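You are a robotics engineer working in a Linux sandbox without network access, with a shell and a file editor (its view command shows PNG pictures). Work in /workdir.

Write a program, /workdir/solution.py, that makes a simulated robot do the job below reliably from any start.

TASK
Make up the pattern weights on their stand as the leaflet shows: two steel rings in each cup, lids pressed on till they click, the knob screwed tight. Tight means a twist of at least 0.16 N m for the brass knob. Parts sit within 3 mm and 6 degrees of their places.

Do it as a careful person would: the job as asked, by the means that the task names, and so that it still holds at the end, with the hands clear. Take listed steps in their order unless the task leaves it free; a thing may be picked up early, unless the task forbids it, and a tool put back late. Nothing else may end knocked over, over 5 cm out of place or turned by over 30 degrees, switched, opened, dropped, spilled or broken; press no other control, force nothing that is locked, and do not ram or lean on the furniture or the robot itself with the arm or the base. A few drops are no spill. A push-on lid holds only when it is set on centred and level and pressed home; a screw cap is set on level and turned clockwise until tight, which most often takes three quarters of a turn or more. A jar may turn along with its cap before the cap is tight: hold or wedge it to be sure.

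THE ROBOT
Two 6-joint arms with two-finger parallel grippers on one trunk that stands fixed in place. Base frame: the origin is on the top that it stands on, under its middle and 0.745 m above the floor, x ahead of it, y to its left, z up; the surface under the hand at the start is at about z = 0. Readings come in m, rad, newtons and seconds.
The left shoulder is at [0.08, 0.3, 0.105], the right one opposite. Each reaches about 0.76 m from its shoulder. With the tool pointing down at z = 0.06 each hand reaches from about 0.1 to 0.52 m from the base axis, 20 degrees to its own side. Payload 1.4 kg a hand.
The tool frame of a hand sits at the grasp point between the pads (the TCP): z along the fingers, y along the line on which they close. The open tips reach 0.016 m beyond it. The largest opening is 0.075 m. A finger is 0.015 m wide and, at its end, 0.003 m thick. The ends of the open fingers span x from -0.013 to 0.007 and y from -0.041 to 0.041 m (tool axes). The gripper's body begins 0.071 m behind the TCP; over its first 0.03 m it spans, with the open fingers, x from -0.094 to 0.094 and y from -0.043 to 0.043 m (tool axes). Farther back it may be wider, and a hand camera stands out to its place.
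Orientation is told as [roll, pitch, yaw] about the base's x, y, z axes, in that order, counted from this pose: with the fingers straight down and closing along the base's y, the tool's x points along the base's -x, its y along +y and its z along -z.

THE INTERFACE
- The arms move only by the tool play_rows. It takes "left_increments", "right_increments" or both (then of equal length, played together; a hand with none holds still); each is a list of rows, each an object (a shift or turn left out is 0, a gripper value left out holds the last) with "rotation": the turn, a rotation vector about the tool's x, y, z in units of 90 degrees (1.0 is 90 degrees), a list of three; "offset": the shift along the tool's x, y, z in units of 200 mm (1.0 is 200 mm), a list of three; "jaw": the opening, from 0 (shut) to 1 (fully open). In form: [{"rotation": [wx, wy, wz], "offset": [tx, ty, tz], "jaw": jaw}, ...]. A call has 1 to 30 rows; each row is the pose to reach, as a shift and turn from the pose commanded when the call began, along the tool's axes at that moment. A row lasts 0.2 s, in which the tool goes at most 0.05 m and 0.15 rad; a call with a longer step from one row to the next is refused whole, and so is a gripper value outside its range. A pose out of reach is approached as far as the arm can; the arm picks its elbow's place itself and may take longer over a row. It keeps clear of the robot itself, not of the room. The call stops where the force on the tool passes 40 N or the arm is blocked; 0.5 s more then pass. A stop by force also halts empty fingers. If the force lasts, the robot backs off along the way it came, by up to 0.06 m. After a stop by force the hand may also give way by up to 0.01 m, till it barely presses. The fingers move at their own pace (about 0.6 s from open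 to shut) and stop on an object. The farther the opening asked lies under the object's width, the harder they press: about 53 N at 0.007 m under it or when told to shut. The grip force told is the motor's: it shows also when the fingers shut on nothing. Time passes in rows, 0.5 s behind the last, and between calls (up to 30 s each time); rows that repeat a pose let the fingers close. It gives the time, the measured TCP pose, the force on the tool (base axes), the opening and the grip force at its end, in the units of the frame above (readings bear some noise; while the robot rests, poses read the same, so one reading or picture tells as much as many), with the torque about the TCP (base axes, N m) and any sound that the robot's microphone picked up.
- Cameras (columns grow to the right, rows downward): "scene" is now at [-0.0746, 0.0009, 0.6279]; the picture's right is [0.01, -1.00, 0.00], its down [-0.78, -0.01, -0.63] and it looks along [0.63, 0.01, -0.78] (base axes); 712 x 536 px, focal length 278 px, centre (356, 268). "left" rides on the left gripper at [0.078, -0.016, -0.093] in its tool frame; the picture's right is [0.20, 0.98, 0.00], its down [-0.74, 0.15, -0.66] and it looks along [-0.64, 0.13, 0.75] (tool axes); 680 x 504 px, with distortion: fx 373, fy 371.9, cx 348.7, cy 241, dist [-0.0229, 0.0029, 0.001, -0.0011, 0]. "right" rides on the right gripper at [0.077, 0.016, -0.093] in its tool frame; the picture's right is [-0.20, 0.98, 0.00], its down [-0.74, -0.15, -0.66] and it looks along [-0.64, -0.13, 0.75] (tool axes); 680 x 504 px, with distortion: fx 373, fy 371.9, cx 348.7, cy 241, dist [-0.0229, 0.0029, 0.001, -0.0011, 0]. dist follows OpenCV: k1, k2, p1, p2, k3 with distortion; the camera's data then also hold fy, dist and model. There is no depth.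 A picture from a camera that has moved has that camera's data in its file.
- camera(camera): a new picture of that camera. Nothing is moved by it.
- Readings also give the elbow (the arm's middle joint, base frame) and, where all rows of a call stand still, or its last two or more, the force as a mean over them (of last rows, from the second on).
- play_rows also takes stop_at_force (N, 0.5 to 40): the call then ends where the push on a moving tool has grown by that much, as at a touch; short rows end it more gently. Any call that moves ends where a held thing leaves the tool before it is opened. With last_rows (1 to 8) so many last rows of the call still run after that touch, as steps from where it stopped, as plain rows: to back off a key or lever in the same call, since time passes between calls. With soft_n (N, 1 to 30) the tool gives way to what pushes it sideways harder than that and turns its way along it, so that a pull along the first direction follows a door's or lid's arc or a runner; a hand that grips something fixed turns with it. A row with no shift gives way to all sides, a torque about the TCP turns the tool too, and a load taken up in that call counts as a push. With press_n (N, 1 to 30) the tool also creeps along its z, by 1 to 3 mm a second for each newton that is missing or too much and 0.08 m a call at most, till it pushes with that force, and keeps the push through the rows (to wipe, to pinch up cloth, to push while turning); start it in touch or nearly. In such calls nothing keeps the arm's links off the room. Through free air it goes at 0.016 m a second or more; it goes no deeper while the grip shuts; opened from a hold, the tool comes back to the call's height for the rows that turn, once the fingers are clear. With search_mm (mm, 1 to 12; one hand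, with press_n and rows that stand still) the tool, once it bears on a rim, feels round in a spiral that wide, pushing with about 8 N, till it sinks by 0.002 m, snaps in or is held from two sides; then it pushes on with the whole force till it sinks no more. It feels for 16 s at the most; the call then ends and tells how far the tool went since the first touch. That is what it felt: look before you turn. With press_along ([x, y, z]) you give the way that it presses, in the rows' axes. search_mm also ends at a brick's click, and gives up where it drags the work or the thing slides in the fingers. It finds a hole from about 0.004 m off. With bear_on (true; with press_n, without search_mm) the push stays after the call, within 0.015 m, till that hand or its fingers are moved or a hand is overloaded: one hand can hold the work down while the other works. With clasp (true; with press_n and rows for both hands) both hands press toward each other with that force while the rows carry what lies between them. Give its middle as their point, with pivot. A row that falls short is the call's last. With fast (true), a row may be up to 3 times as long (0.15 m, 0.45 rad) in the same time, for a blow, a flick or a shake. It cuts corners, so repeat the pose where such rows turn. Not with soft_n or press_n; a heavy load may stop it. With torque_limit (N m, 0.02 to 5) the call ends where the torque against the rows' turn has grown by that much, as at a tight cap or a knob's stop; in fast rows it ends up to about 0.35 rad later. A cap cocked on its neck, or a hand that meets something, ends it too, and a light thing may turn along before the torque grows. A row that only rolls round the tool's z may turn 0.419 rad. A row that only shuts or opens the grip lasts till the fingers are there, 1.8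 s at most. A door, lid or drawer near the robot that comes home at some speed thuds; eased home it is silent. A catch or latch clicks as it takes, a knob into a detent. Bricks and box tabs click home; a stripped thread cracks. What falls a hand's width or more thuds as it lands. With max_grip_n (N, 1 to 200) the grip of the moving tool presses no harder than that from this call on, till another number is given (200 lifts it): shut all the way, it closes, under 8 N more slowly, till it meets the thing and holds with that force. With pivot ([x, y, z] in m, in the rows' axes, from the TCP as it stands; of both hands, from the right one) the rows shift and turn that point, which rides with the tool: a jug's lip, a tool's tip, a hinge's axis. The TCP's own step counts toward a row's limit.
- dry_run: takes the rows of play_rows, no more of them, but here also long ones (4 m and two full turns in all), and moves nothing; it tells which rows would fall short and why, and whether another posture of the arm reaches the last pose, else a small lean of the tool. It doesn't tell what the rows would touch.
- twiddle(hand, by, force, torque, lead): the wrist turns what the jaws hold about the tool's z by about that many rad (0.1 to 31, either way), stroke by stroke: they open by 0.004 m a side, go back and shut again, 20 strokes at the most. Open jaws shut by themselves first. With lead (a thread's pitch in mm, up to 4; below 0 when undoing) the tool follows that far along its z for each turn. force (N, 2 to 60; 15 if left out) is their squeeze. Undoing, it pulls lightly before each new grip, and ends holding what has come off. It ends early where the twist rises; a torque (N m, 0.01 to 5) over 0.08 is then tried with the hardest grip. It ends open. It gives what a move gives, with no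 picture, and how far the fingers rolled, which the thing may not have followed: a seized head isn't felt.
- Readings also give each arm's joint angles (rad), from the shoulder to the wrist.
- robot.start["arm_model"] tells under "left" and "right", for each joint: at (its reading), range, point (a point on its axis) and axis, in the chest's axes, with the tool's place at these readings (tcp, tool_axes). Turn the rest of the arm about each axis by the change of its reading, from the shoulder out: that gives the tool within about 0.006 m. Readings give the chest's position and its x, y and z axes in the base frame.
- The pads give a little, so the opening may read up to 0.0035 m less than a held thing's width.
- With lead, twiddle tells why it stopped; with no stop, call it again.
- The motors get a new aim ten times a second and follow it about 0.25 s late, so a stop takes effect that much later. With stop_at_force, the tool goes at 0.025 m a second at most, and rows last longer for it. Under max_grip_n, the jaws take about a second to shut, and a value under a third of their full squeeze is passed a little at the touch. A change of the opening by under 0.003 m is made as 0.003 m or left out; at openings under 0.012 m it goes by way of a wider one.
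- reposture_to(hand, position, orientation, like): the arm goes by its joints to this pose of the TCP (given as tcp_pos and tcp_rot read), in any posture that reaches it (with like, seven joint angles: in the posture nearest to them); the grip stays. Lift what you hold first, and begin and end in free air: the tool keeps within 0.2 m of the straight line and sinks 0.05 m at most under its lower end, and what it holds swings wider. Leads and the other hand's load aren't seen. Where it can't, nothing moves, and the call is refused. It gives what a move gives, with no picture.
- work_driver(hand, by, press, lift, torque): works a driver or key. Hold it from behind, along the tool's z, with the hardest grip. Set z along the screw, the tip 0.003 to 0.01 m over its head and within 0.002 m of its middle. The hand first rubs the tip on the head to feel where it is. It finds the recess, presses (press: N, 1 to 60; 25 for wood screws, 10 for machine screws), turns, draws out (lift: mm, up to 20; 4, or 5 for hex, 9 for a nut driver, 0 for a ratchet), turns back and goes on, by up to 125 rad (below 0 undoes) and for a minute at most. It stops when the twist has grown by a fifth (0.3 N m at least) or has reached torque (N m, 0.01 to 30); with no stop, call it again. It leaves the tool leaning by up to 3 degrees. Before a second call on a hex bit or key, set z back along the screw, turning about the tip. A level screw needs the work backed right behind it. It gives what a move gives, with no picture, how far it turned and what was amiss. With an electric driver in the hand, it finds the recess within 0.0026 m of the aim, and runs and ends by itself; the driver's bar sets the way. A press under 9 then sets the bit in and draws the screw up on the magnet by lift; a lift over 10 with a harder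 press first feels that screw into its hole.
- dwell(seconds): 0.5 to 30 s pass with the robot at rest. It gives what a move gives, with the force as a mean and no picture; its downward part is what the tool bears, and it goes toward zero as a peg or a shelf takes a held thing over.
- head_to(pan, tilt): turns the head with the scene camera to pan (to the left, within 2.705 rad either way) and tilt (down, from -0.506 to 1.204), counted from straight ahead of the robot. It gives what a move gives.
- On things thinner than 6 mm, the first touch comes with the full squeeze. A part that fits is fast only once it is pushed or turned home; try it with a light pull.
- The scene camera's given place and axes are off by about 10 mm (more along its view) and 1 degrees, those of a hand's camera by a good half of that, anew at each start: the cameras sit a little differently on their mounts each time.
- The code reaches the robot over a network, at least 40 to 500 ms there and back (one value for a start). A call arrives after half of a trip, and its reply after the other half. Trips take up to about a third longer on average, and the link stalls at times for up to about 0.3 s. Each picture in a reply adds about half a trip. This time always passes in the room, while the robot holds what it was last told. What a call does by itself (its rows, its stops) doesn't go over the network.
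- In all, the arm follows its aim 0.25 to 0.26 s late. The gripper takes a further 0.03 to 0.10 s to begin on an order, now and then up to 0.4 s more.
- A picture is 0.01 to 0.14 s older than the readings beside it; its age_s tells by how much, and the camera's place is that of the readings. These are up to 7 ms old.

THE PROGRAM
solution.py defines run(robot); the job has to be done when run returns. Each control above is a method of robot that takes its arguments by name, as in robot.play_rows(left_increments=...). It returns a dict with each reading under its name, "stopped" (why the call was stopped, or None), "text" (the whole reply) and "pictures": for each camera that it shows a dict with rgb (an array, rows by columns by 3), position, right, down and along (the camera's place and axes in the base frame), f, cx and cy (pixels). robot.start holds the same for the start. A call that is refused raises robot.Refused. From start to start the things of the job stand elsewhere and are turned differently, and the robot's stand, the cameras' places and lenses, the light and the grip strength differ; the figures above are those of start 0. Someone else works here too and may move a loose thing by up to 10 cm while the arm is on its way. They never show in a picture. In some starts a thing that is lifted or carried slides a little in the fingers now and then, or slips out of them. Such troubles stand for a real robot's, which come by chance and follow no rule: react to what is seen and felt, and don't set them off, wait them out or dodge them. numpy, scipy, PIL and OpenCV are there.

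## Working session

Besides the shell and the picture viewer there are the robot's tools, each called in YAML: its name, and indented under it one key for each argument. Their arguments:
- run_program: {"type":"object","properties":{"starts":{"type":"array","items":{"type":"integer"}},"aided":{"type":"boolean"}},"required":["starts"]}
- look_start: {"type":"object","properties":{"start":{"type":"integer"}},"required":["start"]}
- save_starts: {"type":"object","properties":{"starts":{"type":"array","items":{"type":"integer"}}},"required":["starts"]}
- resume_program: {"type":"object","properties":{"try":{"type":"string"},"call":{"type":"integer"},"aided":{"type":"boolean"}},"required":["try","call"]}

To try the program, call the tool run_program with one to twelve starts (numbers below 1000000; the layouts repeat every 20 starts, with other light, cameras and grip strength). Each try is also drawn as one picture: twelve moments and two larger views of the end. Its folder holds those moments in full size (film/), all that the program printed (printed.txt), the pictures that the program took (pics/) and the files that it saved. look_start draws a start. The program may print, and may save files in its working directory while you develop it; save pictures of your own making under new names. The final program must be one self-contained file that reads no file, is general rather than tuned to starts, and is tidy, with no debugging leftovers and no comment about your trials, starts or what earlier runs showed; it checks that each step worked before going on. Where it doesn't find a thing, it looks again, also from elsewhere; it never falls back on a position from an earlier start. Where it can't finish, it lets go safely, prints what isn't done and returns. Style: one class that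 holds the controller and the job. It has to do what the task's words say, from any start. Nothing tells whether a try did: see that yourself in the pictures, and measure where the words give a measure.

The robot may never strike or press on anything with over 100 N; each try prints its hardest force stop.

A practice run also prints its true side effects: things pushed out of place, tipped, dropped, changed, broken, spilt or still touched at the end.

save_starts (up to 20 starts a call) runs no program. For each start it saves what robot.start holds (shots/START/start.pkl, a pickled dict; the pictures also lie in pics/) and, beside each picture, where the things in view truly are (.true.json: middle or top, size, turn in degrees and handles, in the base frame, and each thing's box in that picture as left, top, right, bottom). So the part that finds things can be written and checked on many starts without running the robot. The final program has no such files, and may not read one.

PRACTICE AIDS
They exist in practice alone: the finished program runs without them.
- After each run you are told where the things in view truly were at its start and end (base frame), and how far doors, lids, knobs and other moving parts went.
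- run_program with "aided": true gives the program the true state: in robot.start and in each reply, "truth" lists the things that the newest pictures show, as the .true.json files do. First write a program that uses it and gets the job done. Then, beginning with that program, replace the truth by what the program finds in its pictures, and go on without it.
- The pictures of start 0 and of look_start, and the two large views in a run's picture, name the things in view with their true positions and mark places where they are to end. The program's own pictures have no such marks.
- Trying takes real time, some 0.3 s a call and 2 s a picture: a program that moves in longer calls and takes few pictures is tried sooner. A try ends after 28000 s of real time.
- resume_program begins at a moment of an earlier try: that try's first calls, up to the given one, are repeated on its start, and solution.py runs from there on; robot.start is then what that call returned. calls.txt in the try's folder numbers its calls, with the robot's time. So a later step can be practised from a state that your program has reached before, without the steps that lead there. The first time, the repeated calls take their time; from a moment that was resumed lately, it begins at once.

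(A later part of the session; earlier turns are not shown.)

```bash
cd /workdir && sed -n 1,620p solution.py
```

```text
"""Make up the pattern weights on their stand.

The hand cameras calibrate both arms on the things of the job. Each part is then found by its
colour and outline, taken level with the fingers leaning forward, and threaded onto the rod.
Poses are 4 x 4 matrices; lengths are in metres and angles in radians unless noted.
"""
from functools import partial
from itertools import islice, product
from types import SimpleNamespace

import cv2
import numpy as np
from scipy.spatial.transform import Rotation

MM = 0.001
UP = np.array([0.0, 0.0, 1.0])
SIXTH = np.pi / 3
FINGERS_DOWN = np.diag([-1.0, 1.0, -1.0])
MAP_STEP = 0.002

TRAY_FLOOR, BASE_TOP, ROD_TOP = 0.005, 0.0235, 0.165
CUP_HEIGHT, CUP_DEPTH = 0.027, 0.0232
FULL_OPENING = 0.075
FINGERTIP = np.array([6.4, 0.0, 16.5]) * MM          # the lowest corner of the leaning pads
JOINTS = [0, 1, 3, 4, 5, 6]
RAISED = np.array([-0.27, 1.68, 1.13, 1.57, 0.0])   # joints 2 to 6 with the hand high and near
SHORT_OF_MAST = 1.55                                 # how far inward joint 1 may turn in that posture
TRAIL = np.array([5, 9, 12, 12, 9, 7]) * 1e-3        # how far friction keeps a joint behind
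STIFFNESS = np.array([80, 80, 80, 10, 10, 10])       # of the joints, in N m per radian
# An arm's errors: joint offsets, a shift of the whole, the camera's seat and the joints' play.
OFFSETS, SHIFT, SEAT, PLAY = slice(0, 6), slice(6, 9), slice(9, 15), slice(15, 21)
USUAL_ERRORS = np.r_[np.zeros(15), 0.002, 0.0004, 0.0002, 0.0004, 0.0008, 0.0004]
ERROR_SPREAD = np.r_[[0.01] * 3, [0.06] * 3, [0.015] * 3, [0.005] * 3, [0.007] * 3, 0.001, [0.0004] * 5]
VIEW_SPREAD = np.array([0.0002] * 3 + [0.001] * 3)
ROOT_PLATE = 0.053                                   # behind the TCP; the rod's top has to stay off it
MAP_CERTAINTY = np.diag(np.array([0.0015, 0.0015, 0.001]) ** -2)
PUSH = 28                                            # on a lid, in newtons
PULSE = (0.07, 0.55, 1, 1, 1, 0.55, 0.2, 0)          # the shares of that push, row by row
GAP = 0.007                                          # between an open finger and the part
HOVER = 0.012                                        # of a part over the rod while it is aimed
LEANING = 0.12                                       # the tilt from which a part is not taken to lie flat
FIRM_GRIP = 45                                       # in newtons
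KNOB_PINCH = 0.1605                                  # height of the fingertips that turn the knob
FREE_RUN = 10 * np.pi                                # of the knob, to just short of the pincushion
KNOB_GRIP = 56                                       # in newtons; it slips before the thread is harmed
TIGHT = 0.38                                         # in N m: the twist asked for and the stack's drag
# The mast that bears the scene camera: a point on its axis, its direction, and its radius with a margin.
MAST_FOOT, MAST_LEAN, MAST_RADIUS = np.array([0.03, 0, 0]), np.array([-0.447, 0, 0.894]), 0.045
# Balls (tool frame: x, y, z, radius) around the fingers, the body's plate, the wrist and the camera.
HAND_BALLS = np.array([[0, 0, 5, 42], [-20, 0, -40, 55], [-44, 0, -85, 75], [-44, 0, -167, 70],
                       [85, 0, -102, 32]]) * MM
WRIST_BALLS = np.vstack([HAND_BALLS, np.array([-44, 0, -140, 110]) * MM])
CAMERA_BALLS = np.array([[85, 0, -102, 19]]) * MM
BODY_BALLS = np.vstack([CAMERA_BALLS, np.array(list(product((-80, -45, -10), (-35, 0, 35), [-80], [22]))) * MM])
FINGER_BALLS = np.array([[0, 1, 11, 6], [-4, 2, -2, 8], [-18, 2, -8, 8], [-3, 7, -24, 10], [-32, 5, -26, 10]]) * MM


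# ---------------------------------------------------------------- geometry

def pose(position=(0, 0, 0), turn=(0, 0, 0)):
    result = np.eye(4)
    result[:3, :3] = cv2.Rodrigues(np.array(turn, float))[0]
    result[:3, 3] = position
    return result


def upright(position, yaw=0.0):
    return pose(position, yaw * UP)


def apply(frame, points):
    return np.asarray(points) @ frame[:3, :3].T + frame[:3, 3]


def twist(step, pivot):
    """The motion that turns by step[3:] about the pivot and shifts by step[:3]."""
    return pose(pivot + step[:3], step[3:]) @ pose(-pivot)


def twist_basis(pivot):
    """Maps a small twist about the pivot to the same twist about the origin."""
    basis = np.eye(6)
    basis[:3, 3:] = np.cross(pivot, np.eye(3)).T
    return basis


def turn_between(start, end):
    return Rotation.from_matrix(end[:3, :3] @ start[:3, :3].T).as_rotvec()


def glide(start, end, pace, turn_pace):
    """Poses that lead straight from start to end, in steps no longer than the paces."""
    step = np.r_[end[:3, 3] - start[:3, 3], turn_between(start, end)]
    count = int(max(np.linalg.norm(step[:3]) / pace, np.linalg.norm(step[3:]) / turn_pace)) + 1
    return [twist(step * share, start[:3, 3]) @ start for share in np.arange(1, count + 1) / count]


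def yaw_of(frame):
    return np.arctan2(frame[1, 0], frame[0, 0])


def tilt_of(frame):
    return np.arccos(min(frame[2, 2], 1.0))


def resting(place, position):
    """A part turned as at the place, but at this position, and quite level unless it leans."""
    return pose(position - place[:3, 3]) @ place if tilt_of(place) > LEANING else upright(position, yaw_of(place))


def wrap(angle, period=2 * np.pi):
    return (angle + period / 2) % period - period / 2


def toward(heading):
    return np.array([np.cos(heading), np.sin(heading), 0.0])


def hand_pose(position, pitch, heading, roll=0.0):
    """Tool pose with the fingers leaning by pitch from the vertical toward the heading."""
    result = pose(position)
    result[:3, :3] = Rotation.from_euler('xyz', [roll, -pitch, heading]).as_matrix() @ FINGERS_DOWN
    return result


def axes_pose(position, axes):
    result = pose(position)
    result[:3, :3] = Rotation.from_matrix(np.transpose(axes)).as_matrix()
    return result


# ---------------------------------------------------------------- shapes (given in mm)

def loop(radius, height, sides=48):
    """Corners of a regular polygon with the given inner radius and a flat facing along x."""
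    angles = (np.arange(sides) + 0.5) * 2 * np.pi / sides
    corner = radius / np.cos(np.pi / sides)
    return MM * np.c_[corner * np.cos(angles), corner * np.sin(angles), np.full(sides, height)]


def lathe(profile, sides=48):
    return np.vstack([loop(radius, height, sides) for radius, height in profile])


def slab(inset, height):
    """Outline of the stand's base, a rectangle with round corners."""
    corner = loop(CORNER - inset, height, 24)
    return corner + np.sign(corner) * [95 - CORNER, 64.7 - CORNER, 0] * MM


def shape(solids=(), creases=(), rims=(), lines=()):
    """Convex solids give silhouettes; creases show on the near side, rims from above."""
    return SimpleNamespace(solids=solids, creases=creases, rims=rims, lines=lines)


def stand_shape(covered_to):
    rod = lathe([(4.95, min(covered_to / MM, 150)), (4.95, 151), (4, 153)], 24)
    stud = lathe([(3, 153), (3, 164), (2, 165)], 24)
    base = np.vstack([slab(0, 0), slab(0, 21.8)])
    return shape([base, rod, stud], [slab(0.3, 21.7)])


def finger_shape(opening, mirror):
    return shape(lines=[(np.array(edge) * MM + [0, side * opening / 2, 0]) * [1, mirror, 1]
                        for side, *edge in FINGER_EDGES])

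CORNER = 10
RING = shape([lathe([(22.3, 0.3), (22.3, 6.8), (21.95, 7.55)])], [loop(21.95, 7.55)], [loop(6, 8)])
CUP = shape([lathe([(27.6, 0), (28, 0.7), (28, 26.4)], 6)], [loop(28, 26.4, 6)], [loop(24.3, 27.05, 6)])
LID = shape([lathe([(28, 5.6), (28, 12.05)], 6)], [loop(28, 12.05, 6)], [loop(5.3, 13.1)])
HELD_LID = shape(LID.solids, LID.creases + [loop(23, 0, 6)], LID.rims)
CUSHION = shape([lathe([(25.3, 0), (27.9, 13.5), (27.3, 17.5), (25.2, 21), (22, 23.5), (18, 24.5)])])
KNOB = shape([lathe([(12, 0), (14, 1), (14, 15.6), (12.3, 18.3), (7, 19.6)])])
UPTURNED_KNOB = shape([KNOB.solids[0] * [1, 1, -1] + 19.6 * MM * UP], rims=[loop(3, 19.6)])
LYING_KNOB = shape([lathe([(12, -9.7), (13.8, -8), (13.8, 8), (12, 9.7)])[:, [0, 2, 1]] + 13.6 * MM * UP])


def part_kind(model, hue, side, width, height, pinch, sinks=0.0, period=None):
    """A part is held with the fingertips pinch above its underside, and sinks into the one below.

    One that is not round looks the same again after a turn by its period.
    """
    return SimpleNamespace(shape=model, hue=hue, side=side, width=width * MM, height=height * MM,
                           pinch=pinch * MM, sinks=sinks * MM, period=period,
                           radius=width * MM * (0.58 if period else 0.5))

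COLOURS = {'white': 'grey', 'wooden': 'wood', 'purple': 'purple'}
KINDS = {
    **{f'{colour} cup': part_kind(CUP, hue, 'left', 56, 27, 16, period=SIXTH)
       for colour, hue in COLOURS.items()},
    **{f'{colour} lid': part_kind(LID, hue, 'left', 56, 13.2, 5, 5.5, period=SIXTH)
       for colour, hue in COLOURS.items()},
    'ring': part_kind(RING, 'grey', 'right', 45, 8, 0),
    'pincushion': part_kind(CUSHION, 'red', 'right', 56, 25, 10),
    'knob': part_kind(KNOB, 'brass', 'right', 28, 20, 5),
    'upturned knob': part_kind(UPTURNED_KNOB, 'brass', 'right', 28, 20, 5),
    'lying knob': part_kind(LYING_KNOB, 'brass', 'right', 28, 27, 8, period=np.pi),
}

STEPS = [step for colour in COLOURS for step in (f'{colour} cup', 'ring', 'ring', f'{colour} lid')]
STEPS += ['pincushion', 'knob']

FINGER_EDGES = [(1, (6.46, 23.81, -50.38), (6.41, 3.97, -2.48)),
                (1, (6.27, 6.78, -6.03), (6.19, 3.53, 12.88)),
                (1, (-49.17, 2.3, -33.02), (-2.72, -0.46, 19.61)),
                (-1, (-47.03, -1.99, -30.39), (-10.75, 0.28, 10.33)),
                (-1, (-2.36, 0.05, 16.37), (1.53, -0.07, 16.59)),
                (-1, (6.65, -21.73, -45.78), (6.35, -4.5, -3.95)),
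                (-1, (6.38, -6.74, -7.59), (6.32, -2.92, 14.05))]
FINGER_SOLIDS = [MM * np.array(corners) for corners in (
    [(6.4, 0, 16.6), (-6, 0, 16.6), (6.4, 3, 16.6), (6.4, 7.8, -11.6), (-31, 0, -11.6),
     (6.4, 0, -11.6)],
    [(6.4, 7.8, -11.6), (-31, 0, -11.6), (6.4, 0, -11.6), (6.4, 26, -54), (-50, 0, -33),
     (-62, 0, -66), (6.4, 0, -66), (6.4, 27, -66)])]

# Edges are sought in brightness and, with more weight, in two colour differences.
CONTRAST = np.float32([[0.5, 0.5, 0.5], [0.9, -1.8, 0.9], [0.9, 0, -0.9]]).T
NO_FIT = SimpleNamespace(place=np.eye(4), quality=0.0, count=0, matches=[])

# Hues as (R + B - 2 G, R - B) of the logarithms, counted from the green of the table.
HUES = {'green': (-0.03, -0.03), 'grey': (0.2, 0.0), 'wood': (0.115, 0.465),
        'purple': (0.76, -0.09), 'red': (0.89, 0.68), 'brass': (-0.31, 0.77)}


# ---------------------------------------------------------------- pictures

def make_view(picture):
    """Frees a picture of distortion and prepares it for the search of edges and colours."""
    focal = np.array([picture['f'], picture.get('fy', picture['f'])])
    centre = np.array([picture['cx'], picture['cy']])
    lens = np.array([[focal[0], 0, centre[0]], [0, focal[1], centre[1]], [0, 0, 1]])
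    image = picture['rgb'].astype(np.float32)
    grid = cv2.initUndistortRectifyMap(lens, np.array(picture.get('dist', [0] * 5), float), None,
                                       lens, image.shape[1::-1], cv2.CV_32FC1)
    image = cv2.remap(image, *grid, cv2.INTER_CUBIC, borderMode=cv2.BORDER_REPLICATE)
    image = cv2.GaussianBlur(np.clip(image, 0, 255), (0, 0), 0.7)
    camera = axes_pose(picture['position'], [picture[k] for k in ('right', 'down', 'along')])
    return SimpleNamespace(image=image, contrast=image @ CONTRAST, focal=focal, centre=centre,
                           camera=camera, slopes=None, hidden=np.zeros(image.shape[:2], bool))


def project(view, points):
    local = apply(np.linalg.inv(view.camera), points)
    return local[..., :2] / np.maximum(local[..., 2:], 0.005) * view.focal + view.centre


def in_sight(view, pixels, margin=3):
    height, width = view.hidden.shape
    column, row = np.moveaxis(pixels.round().astype(int), -1, 0)
    inside = (column >= margin) & (column < width - margin) & (row >= margin) & (row < height - margin)
    return inside & ~view.hidden[row.clip(0, height - 1), column.clip(0, width - 1)]


def cover(view, solids, margin=2):
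    """The pixels that the convex solids cover, with a margin."""
    mask = np.zeros(view.hidden.shape, np.uint8)
    for solid in solids:
        cv2.fillConvexPoly(mask, cv2.convexHull(project(view, solid).round().astype(np.int32)), 1)
    return cv2.dilate(mask, np.ones((2 * margin + 1,) * 2)) > 0


def without(view, mask):
    """The same view, but no edge is sought under the mask."""
    return SimpleNamespace(**{**vars(view), 'hidden': view.hidden | mask, 'slopes': None})


def sample(image, pixels):
    pixels = pixels.astype(np.float32)
    return cv2.remap(image, pixels[..., 0], pixels[..., 1], cv2.INTER_LINEAR,
                     borderMode=cv2.BORDER_REPLICATE)


def outline(view, model, place, spacing=4.0):
    """Points on the visible edges of a shape (in its own frame), their pixels and normals."""
    eye = apply(np.linalg.inv(place), view.camera[:3, 3])
    edges = [np.array(line)[None] for line in model.lines]
    for solid in model.solids:
        order = cv2.convexHull(project(view, apply(place, solid)).astype(np.float32), returnPoints=False)
        edges.append(np.stack([solid[order[:, 0]], solid[np.roll(order[:, 0], -1)]], 1))
    for whole, loops in ((False, model.creases), (True, model.rims)):
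        for corners in loops:
            if eye[2] > corners[0, 2]:
                sides = np.stack([corners, np.roll(corners, -1, 0)], 1)
                outward = np.cross(sides[:, 1] - sides[:, 0], UP)
                edges.append(sides[whole | (np.sum(outward * (eye - corners), 1) > 0)])
    if not edges:
        return np.zeros((0, 3)), np.zeros((0, 2)), np.zeros((0, 2))
    edges = np.concatenate(edges)
    ends = project(view, apply(place, edges))
    runs = ends[:, 1] - ends[:, 0]
    lengths = np.linalg.norm(runs, axis=1).clip(1e-6, 1500)
    reach = np.cumsum(lengths)
    marks = np.arange(spacing / 2, reach[-1], spacing)
    index = np.searchsorted(reach, marks)
    share = 1 - (reach[index] - marks) / lengths[index]
    points = edges[index, 0] + (edges[index, 1] - edges[index, 0]) * share[:, None]
    pixels = project(view, apply(place, points))
    normals = runs[index, ::-1] * [-1, 1] / lengths[index, None]
    seen = in_sight(view, pixels)
    return points[seen], pixels[seen], normals[seen]


def match_edges(view, model, place, span):
    """Pairs each outline point with the best edge within span pixels along its normal."""
    points, pixels, normals = outline(view, model, place)
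    if len(points) == 0:
        return None
    steps = np.arange(-span - 1.5, span + 1.6, 0.5)
    colours = sample(view.contrast, pixels[:, None] + normals[:, None] * steps[:, None])
    slope = np.linalg.norm(colours[:, 4:] - colours[:, :-4], axis=2)
    steps = steps[2:-2]
    is_peak = (slope[:, 1:-1] >= slope[:, :-2]) & (slope[:, 1:-1] >= slope[:, 2:])
    merit = is_peak * np.minimum(slope[:, 1:-1], 45) * np.exp(-0.5 * (steps[1:-1] / (0.8 * span)) ** 2)
    best, rows = merit.argmax(1) + 1, np.arange(len(points))
    before, peak, after = (slope[rows, best + k] for k in (-1, 0, 1))
    offset = steps[best] + 0.25 * np.clip((before - after) / np.minimum(before - 2 * peak + after, -1e-6), -2, 2)
    weights = np.clip((peak - 5) / 12, 0, 1) * (merit.max(1) > 0)
    return SimpleNamespace(view=view, points=points, pixels=pixels + normals * offset[:, None],
                           normals=normals, weights=weights)


def edge_errors(match, place):
    """Pixel errors of a match and their derivatives by a twist of the shape about the origin."""
    view, points = match.view, apply(place, match.points)
    local = apply(np.linalg.inv(view.camera), points)
    depth = np.maximum(local[:, 2:], 0.005)
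    errors = np.sum((match.pixels - project(view, points)) * match.normals, 1)
    across = match.normals * view.focal / depth
    slope = np.c_[across, -np.sum(across * local[:, :2] / depth, 1)] @ view.camera[:3, :3].T
    return errors, np.c_[slope, np.cross(points, slope)]


def refine(views, model, guess, spread, spans=(6, 4, 3, 2, 2), pivot=None, start=None):
    """Fits a shape to the edges in the views, given a guess with its spread along its own axes.

    The result holds the place, the share of the outline that lies on edges, and the matches.
    """
    pivot = guess[:3, 3] if pivot is None else pivot
    place, scaled = guess if start is None else start, np.kron(np.eye(2), guess[:3, :3]) * spread
    for span in spans:
        matches = [m for m in (match_edges(view, model, place, span) for view in views) if m]
        if not matches:
            return NO_FIT
        trust = np.concatenate([m.weights for m in matches])
        errors, slopes = map(np.concatenate, zip(*(edge_errors(m, place) for m in matches)))
        moved = apply(place @ np.linalg.inv(guess), pivot)
        so_far = np.linalg.solve(scaled, np.r_[moved - pivot, turn_between(guess, place)])
        slopes, step = slopes @ twist_basis(moved) @ scaled, np.zeros(6)
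        for scale in np.geomspace(0.7 * span, max(0.7, 0.2 * span), 5):
            weights = trust / (1 + ((errors - slopes @ step) / scale) ** 2) ** 2
            certainty = slopes.T @ (slopes * weights[:, None]) + np.eye(6)
            step = np.linalg.solve(certainty, slopes.T @ (weights * errors) - so_far)
        place = twist(scaled @ step, moved) @ place
    on_edge = (np.abs(errors - slopes @ step) < 1.0) & (trust > 0.3)
    for match in matches:
        match.weights, weights = np.split(weights, [len(match.weights)])
    return SimpleNamespace(place=place, quality=on_edge.mean(), count=len(errors), matches=matches,
                           certainty=certainty / np.outer(spread, spread))


def shift_grid(*axes):
    """All sums of steps along the axes, each given as (direction, reach, step)."""
    shifts = np.zeros((1, 3))
    for direction, reach, step in axes:
        steps = np.arange(-round(reach / step), round(reach / step) + 1) * step
        shifts = (shifts[:, None] + np.outer(steps, direction)).reshape(-1, 3)
    return shifts


def search(view, model, places, shifts):
    """For each place, the shifted one that best lays the shape on edges; the best ones first."""
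    if view.slopes is None:
        smooth = cv2.GaussianBlur(view.contrast, (0, 0), 1.5)
        along_x, along_y = cv2.Sobel(smooth, -1, 1, 0) / 8, cv2.Sobel(smooth, -1, 0, 1) / 8
        strengths = np.array([np.linalg.norm(along_x * np.cos(a) + along_y * np.sin(a), axis=2)
                              for a in np.arange(8) * np.pi / 8], np.float32)
        excess = (strengths - np.roll(strengths, 4, 0)).clip(-3, None)
        view.slopes = np.pad(excess / (np.abs(excess) + 5) * ~view.hidden, ((0, 0), (1, 1), (1, 1)))
    found, to_camera = [], np.linalg.inv(view.camera)
    moves = np.float32(shifts @ view.camera[:3, :3])[:, None]
    for place in places:
        points, _, normals = outline(view, model, place, 6.0)
        if len(points) < 6:
            continue
        directions = np.round(np.arctan2(normals[:, 1], normals[:, 0]) / (np.pi / 8)).astype(int) % 8
        local = np.float32(apply(to_camera @ place, points)) + moves
        column, row = ((local[..., k] / np.maximum(local[..., 2], 0.005) * view.focal[k] + view.centre[k] + 1.5)
                       .clip(0, view.slopes.shape[2 - k] - 1).astype(int) for k in (0, 1))
        votes = view.slopes[directions, row, column].mean(1)
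        found.append((votes.max(), pose(shifts[votes.argmax()]) @ place))
    return [place for _, place in sorted(found, key=lambda entry: -entry[0])]


def best_fit(view, model, guess, starts, spread, spans=(4, 3, 2, 2), pivot=None):
    """The fit from several starts that has the most support."""
    fits = [refine([view], model, start if guess is None else guess, spread, spans, pivot, start)
            for start in starts]
    return max(fits, key=support, default=NO_FIT)


def support(fit):
    return fit.count * (fit.quality - 0.55)


def shows_rims(view, model, place):
    """Tells whether the holes and inner rims of a shape lie on edges, as far as they are in view."""
    match = match_edges(view, shape(rims=model.rims), place, 2) if model.rims else None
    return match is None or np.mean((np.abs(edge_errors(match, place)[0]) < 1.3) & (match.weights > 0.3)) > 0.55


def shows_hole(view, place):
    """Tells whether the upper face of a standing knob has the dark hole for the stud."""
    faces = lathe([(0, 19.6), (1.5, 19.6), (3, 19.6)]), loop(8, 19.6)
    middle, around = (sample(view.image, project(view, apply(place, face))[None]).sum(-1) for face in faces)
    return middle.min() < 0.4 * np.median(around)


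def sighted(view, point):
    """A point from one view with its certainty: high across the line of sight, low along it."""
    ray = point - view.camera[:3, 3]
    along = np.outer(ray, ray) / (ray @ ray)
    return point, (np.eye(3) - along) / 0.0005 ** 2 + along / 0.006 ** 2


def blend(*estimates):
    """The likeliest point, given estimates of it as (point, certainty)."""
    return np.linalg.solve(sum(certainty for _, certainty in estimates),
                           sum(certainty @ point for point, certainty in estimates))


def seen_share(view, model, place):
    return in_sight(view, project(view, apply(place, model.solids[0]))).mean()


def faces_camera(view, place):
    ray = view.camera[:3, 3] - place[:3, 3]
    return ray @ place[:3, 2] > 0.4 * np.linalg.norm(ray)


def hue_of(colours):
    red, green, blue = np.moveaxis(np.log(colours + 8), -1, 0)
    return np.stack([red + blue - 2 * green, red - blue], -1)


def table_map(view, height):
    """The view laid out on a level plane: its grid, the hue there, and where it was seen."""
    grid = np.stack(np.meshgrid(np.arange(0.05, 0.66, MAP_STEP), np.arange(-0.68, 0.68, MAP_STEP),
                                [height], indexing='ij'), -1)[:, :, 0]
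    pixels = project(view, grid)
    sight = grid - view.camera[:3, 3]
    steep = -sight[..., 2] > 0.3 * np.linalg.norm(sight, axis=2)
    return grid, hue_of(sample(view.image, pixels.clip(-9, 2000))), in_sight(view, pixels) & steep


def table_green(view):
    """The hue of the table, which is the greenest wide area in view."""
    _, hues, seen = table_map(view, 0.0)
    hues = hues[seen]
    return np.median(hues[hues[:, 0] < np.percentile(hues[:, 0], 60)], 0)


def hue_names(hues, green):
    distances = np.linalg.norm((hues - green)[..., None, :] - np.array(list(HUES.values())), axis=-1)
    return np.array(list(HUES))[distances.argmin(-1)]


def green_around(view, green, kind, place):
    """The share of green beside a part, which tells it from a drawing on the leaflet."""
    pixels = project(view, apply(place, loop(kind.radius / MM + 9, 0)))[None]
    seen = in_sight(view, pixels)
    return np.sum(seen & (hue_names(hue_of(sample(view.image, pixels)), green) == 'green')) / max(seen.sum(), 1)


def disc(radius, size):
    return cv2.circle(np.zeros((size, size), np.float32), (size // 2,) * 2, round(radius / MAP_STEP), 1, -1)


def share_under(pattern, mask, seen):
    """The share of a pattern that the mask fills, for each place of the pattern on the map."""
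    counted, found = (cv2.filter2D(np.float32(layer), -1, np.float32(pattern / pattern.sum()))
                      for layer in (seen, mask & seen))
    return found / np.maximum(counted, 0.6)


def colour_spots(view, green):
    """Round patches that may be parts, as (hue, place, score), the likeliest first."""
    grid, hues, seen = table_map(view, 0.016)
    names, spots = hue_names(hues, green), []
    for hue, radius in {kind.hue: kind.width / 2 for kind in KINDS.values()}.items():
        around = disc(radius + 0.018, 51) - disc(radius + 0.008, 51)
        score = (share_under(disc(radius, 51), names == hue, seen)
                 - 0.6 * share_under(around, names == hue, seen)
                 - 0.4 * share_under(around, names != 'green', seen))
        score = cv2.GaussianBlur(score, (0, 0), 1.5)
        is_top = (score > 0.3) & (score == cv2.dilate(score, disc(0.03, 31).astype(np.uint8)))
        for point, value in zip(grid[is_top], score[is_top]):
            if all(other != hue or flat_distance(point, near) > 0.03 for other, near, _ in spots):
                spots.append((hue, point, value))
    return sorted(spots, key=lambda spot: -spot[2])


def cluster_middle(points, radius):
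    """The middle of the most points that lie within the radius of one of them."""
    near = flat_distance(points[:, None], points) < radius
    return points[near[near.sum(1).argmax()]].mean(0)


def stand_spot(view, green):
    """Rough place of the stand, from the grey rectangle of its base, with a score up to 1."""
    grid, hues, seen = (layer[::2, ::2] for layer in table_map(view, 0.016))
    grey, best = hue_names(hues, green) == 'grey', (-1.0, None)
    across = 2 * MAP_STEP * np.stack(np.mgrid[-35:36, -35:36], -1)
    for yaw in np.arange(0, np.pi, 0.04):
        beyond = (np.abs(across @ upright(UP, yaw)[:2, :2]) - [0.095, 0.065]).max(2)
        score = (share_under((beyond < 0) & (beyond > -0.02), grey, seen)
                 - share_under((beyond > 0.004) & (beyond < 0.016), grey, seen))
        if score.max() > best[0]:
            best = score.max(), upright(grid.reshape(-1, 3)[score.argmax()] * [1, 1, 0], yaw)
    return best


# ---------------------------------------------------------------- kinematics

def chain(arm, joints):
    """The tool pose at these joint angles and each joint's twist about the origin."""
    frame, points, axes = np.eye(4), [], []
    for point, axis, change in zip(arm.points, arm.axes, joints - arm.zero):
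        points.append(apply(frame, point))
        axes.append(frame[:3, :3] @ axis)
        joint = pose(turn=axis * change)
        joint[:3, 3] = point - joint[:3, :3] @ point
        frame = frame @ joint
    return frame @ arm.tool, np.c_[np.cross(points, axes), axes].T


def tool_pose(arm, joints):
    """Where the tool truly is when the joints read these angles."""
    return pose(arm.errors[SHIFT]) @ chain(arm, joints + arm.errors[OFFSETS])[0]


def camera_pose(arm, joints, trailing):
    """Where the hand camera truly is, and how its pose changes with the arm's errors."""
    tool, screws = chain(arm, joints + arm.errors[OFFSETS] - arm.errors[PLAY] * trailing)
    tool = pose(arm.errors[SHIFT]) @ tool
    camera = tool @ twist(arm.errors[SEAT], arm.mount[:3, 3]) @ arm.mount
    mount = twist_basis(camera[:3, 3]) @ np.kron(np.eye(2), tool[:3, :3])
    return camera, np.c_[screws, np.eye(6, 3), mount, -screws * trailing]


def tip_slopes(arm, joints):
    """How the fingertips shift with each joint."""
    tool, screws = chain(arm, joints)
    return (twist_basis(-apply(tool, FINGERTIP)) @ screws)[:3]


def joint_step(arm, joints, target):
    """A step of the joints toward a pose of the bare chain, and the size of the miss before it."""
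    tool, screws = chain(arm, joints)
    miss = np.r_[target[:3, 3] - tool[:3, 3], 0.2 * turn_between(tool, target)]
    slopes = twist_basis(-tool[:3, 3]) @ screws * [[1], [1], [1], [0.2], [0.2], [0.2]]
    return np.linalg.solve(slopes.T @ slopes + 1e-5 * np.eye(6), slopes.T @ miss), np.linalg.norm(miss)


def solve_joints(arm, target, near=None, margin=0.06):
    """Joint readings that bring the tool truly to the target, or None if it is out of reach."""
    target = pose(-arm.errors[SHIFT]) @ target
    joints = np.r_[bearing(arm, target[:3, 3]) * arm.mirror, RAISED] if near is None else near + arm.errors[OFFSETS]
    for _ in range(30):
        step, miss = joint_step(arm, joints, target)
        if miss < 2e-5:
            joints = joints - arm.errors[OFFSETS]
            free = np.minimum(joints - arm.limits[:, 0], arm.limits[:, 1] - joints)
            return joints if free.min() > margin and joints[2] > 0.4 else None
        joints = joints + step * min(1, 0.4 / np.abs(step).max())
    return None


def bearing(arm, point):
    return np.arctan2(point[1] - arm.points[0][1], point[0] - arm.points[0][0])


def flat_distance(one, other):
    return np.linalg.norm((np.asarray(one) - other)[..., :2], axis=-1)


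# ---------------------------------------------------------------- the controller and the job

class PatternWeights:
    """Controls both arms and makes up the weights."""

    def __init__(self, robot):
        self.robot = robot
        self.reply = robot.start
        self.arms = {side: self.make_arm(side) for side in ('left', 'right')}
        self.greens = {}
        self.things = []
        self.sightings = []
        self.stand = None
        self.stack_top = BASE_TOP
        self.trays = []
        self.failed_grips = []
        self.failed_presses = []
        self.done = []
        self.cup_turn = 0.0
        self.open_lids = 0
        self.stud = None
        self.knob_turned = 0.0

    def make_arm(self, side):
        model, mirror = self.reply['arm_model'][side], 1 if side == 'right' else -1
        chest = axes_pose(self.reply['chest position'], self.reply['chest axes'])
        axes = np.array(model['axis'])[JOINTS] @ chest[:3, :3].T
        arm = SimpleNamespace(
            side=side, mirror=mirror, errors=USUAL_ERRORS.copy(), mount_prior=None,
            held=None, jaw=FULL_OPENING,
            zero=np.array(model['at'])[JOINTS], limits=np.array(model['range'])[JOINTS],
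            points=apply(chest, np.array(model['point'])[JOINTS]),
            axes=axes / np.linalg.norm(axes, axis=1, keepdims=True),
            tool=chest @ axes_pose(model['tcp'], model['tool_axes']),
            mount=axes_pose([0.0773, 0.016 * mirror, -0.0933],
```

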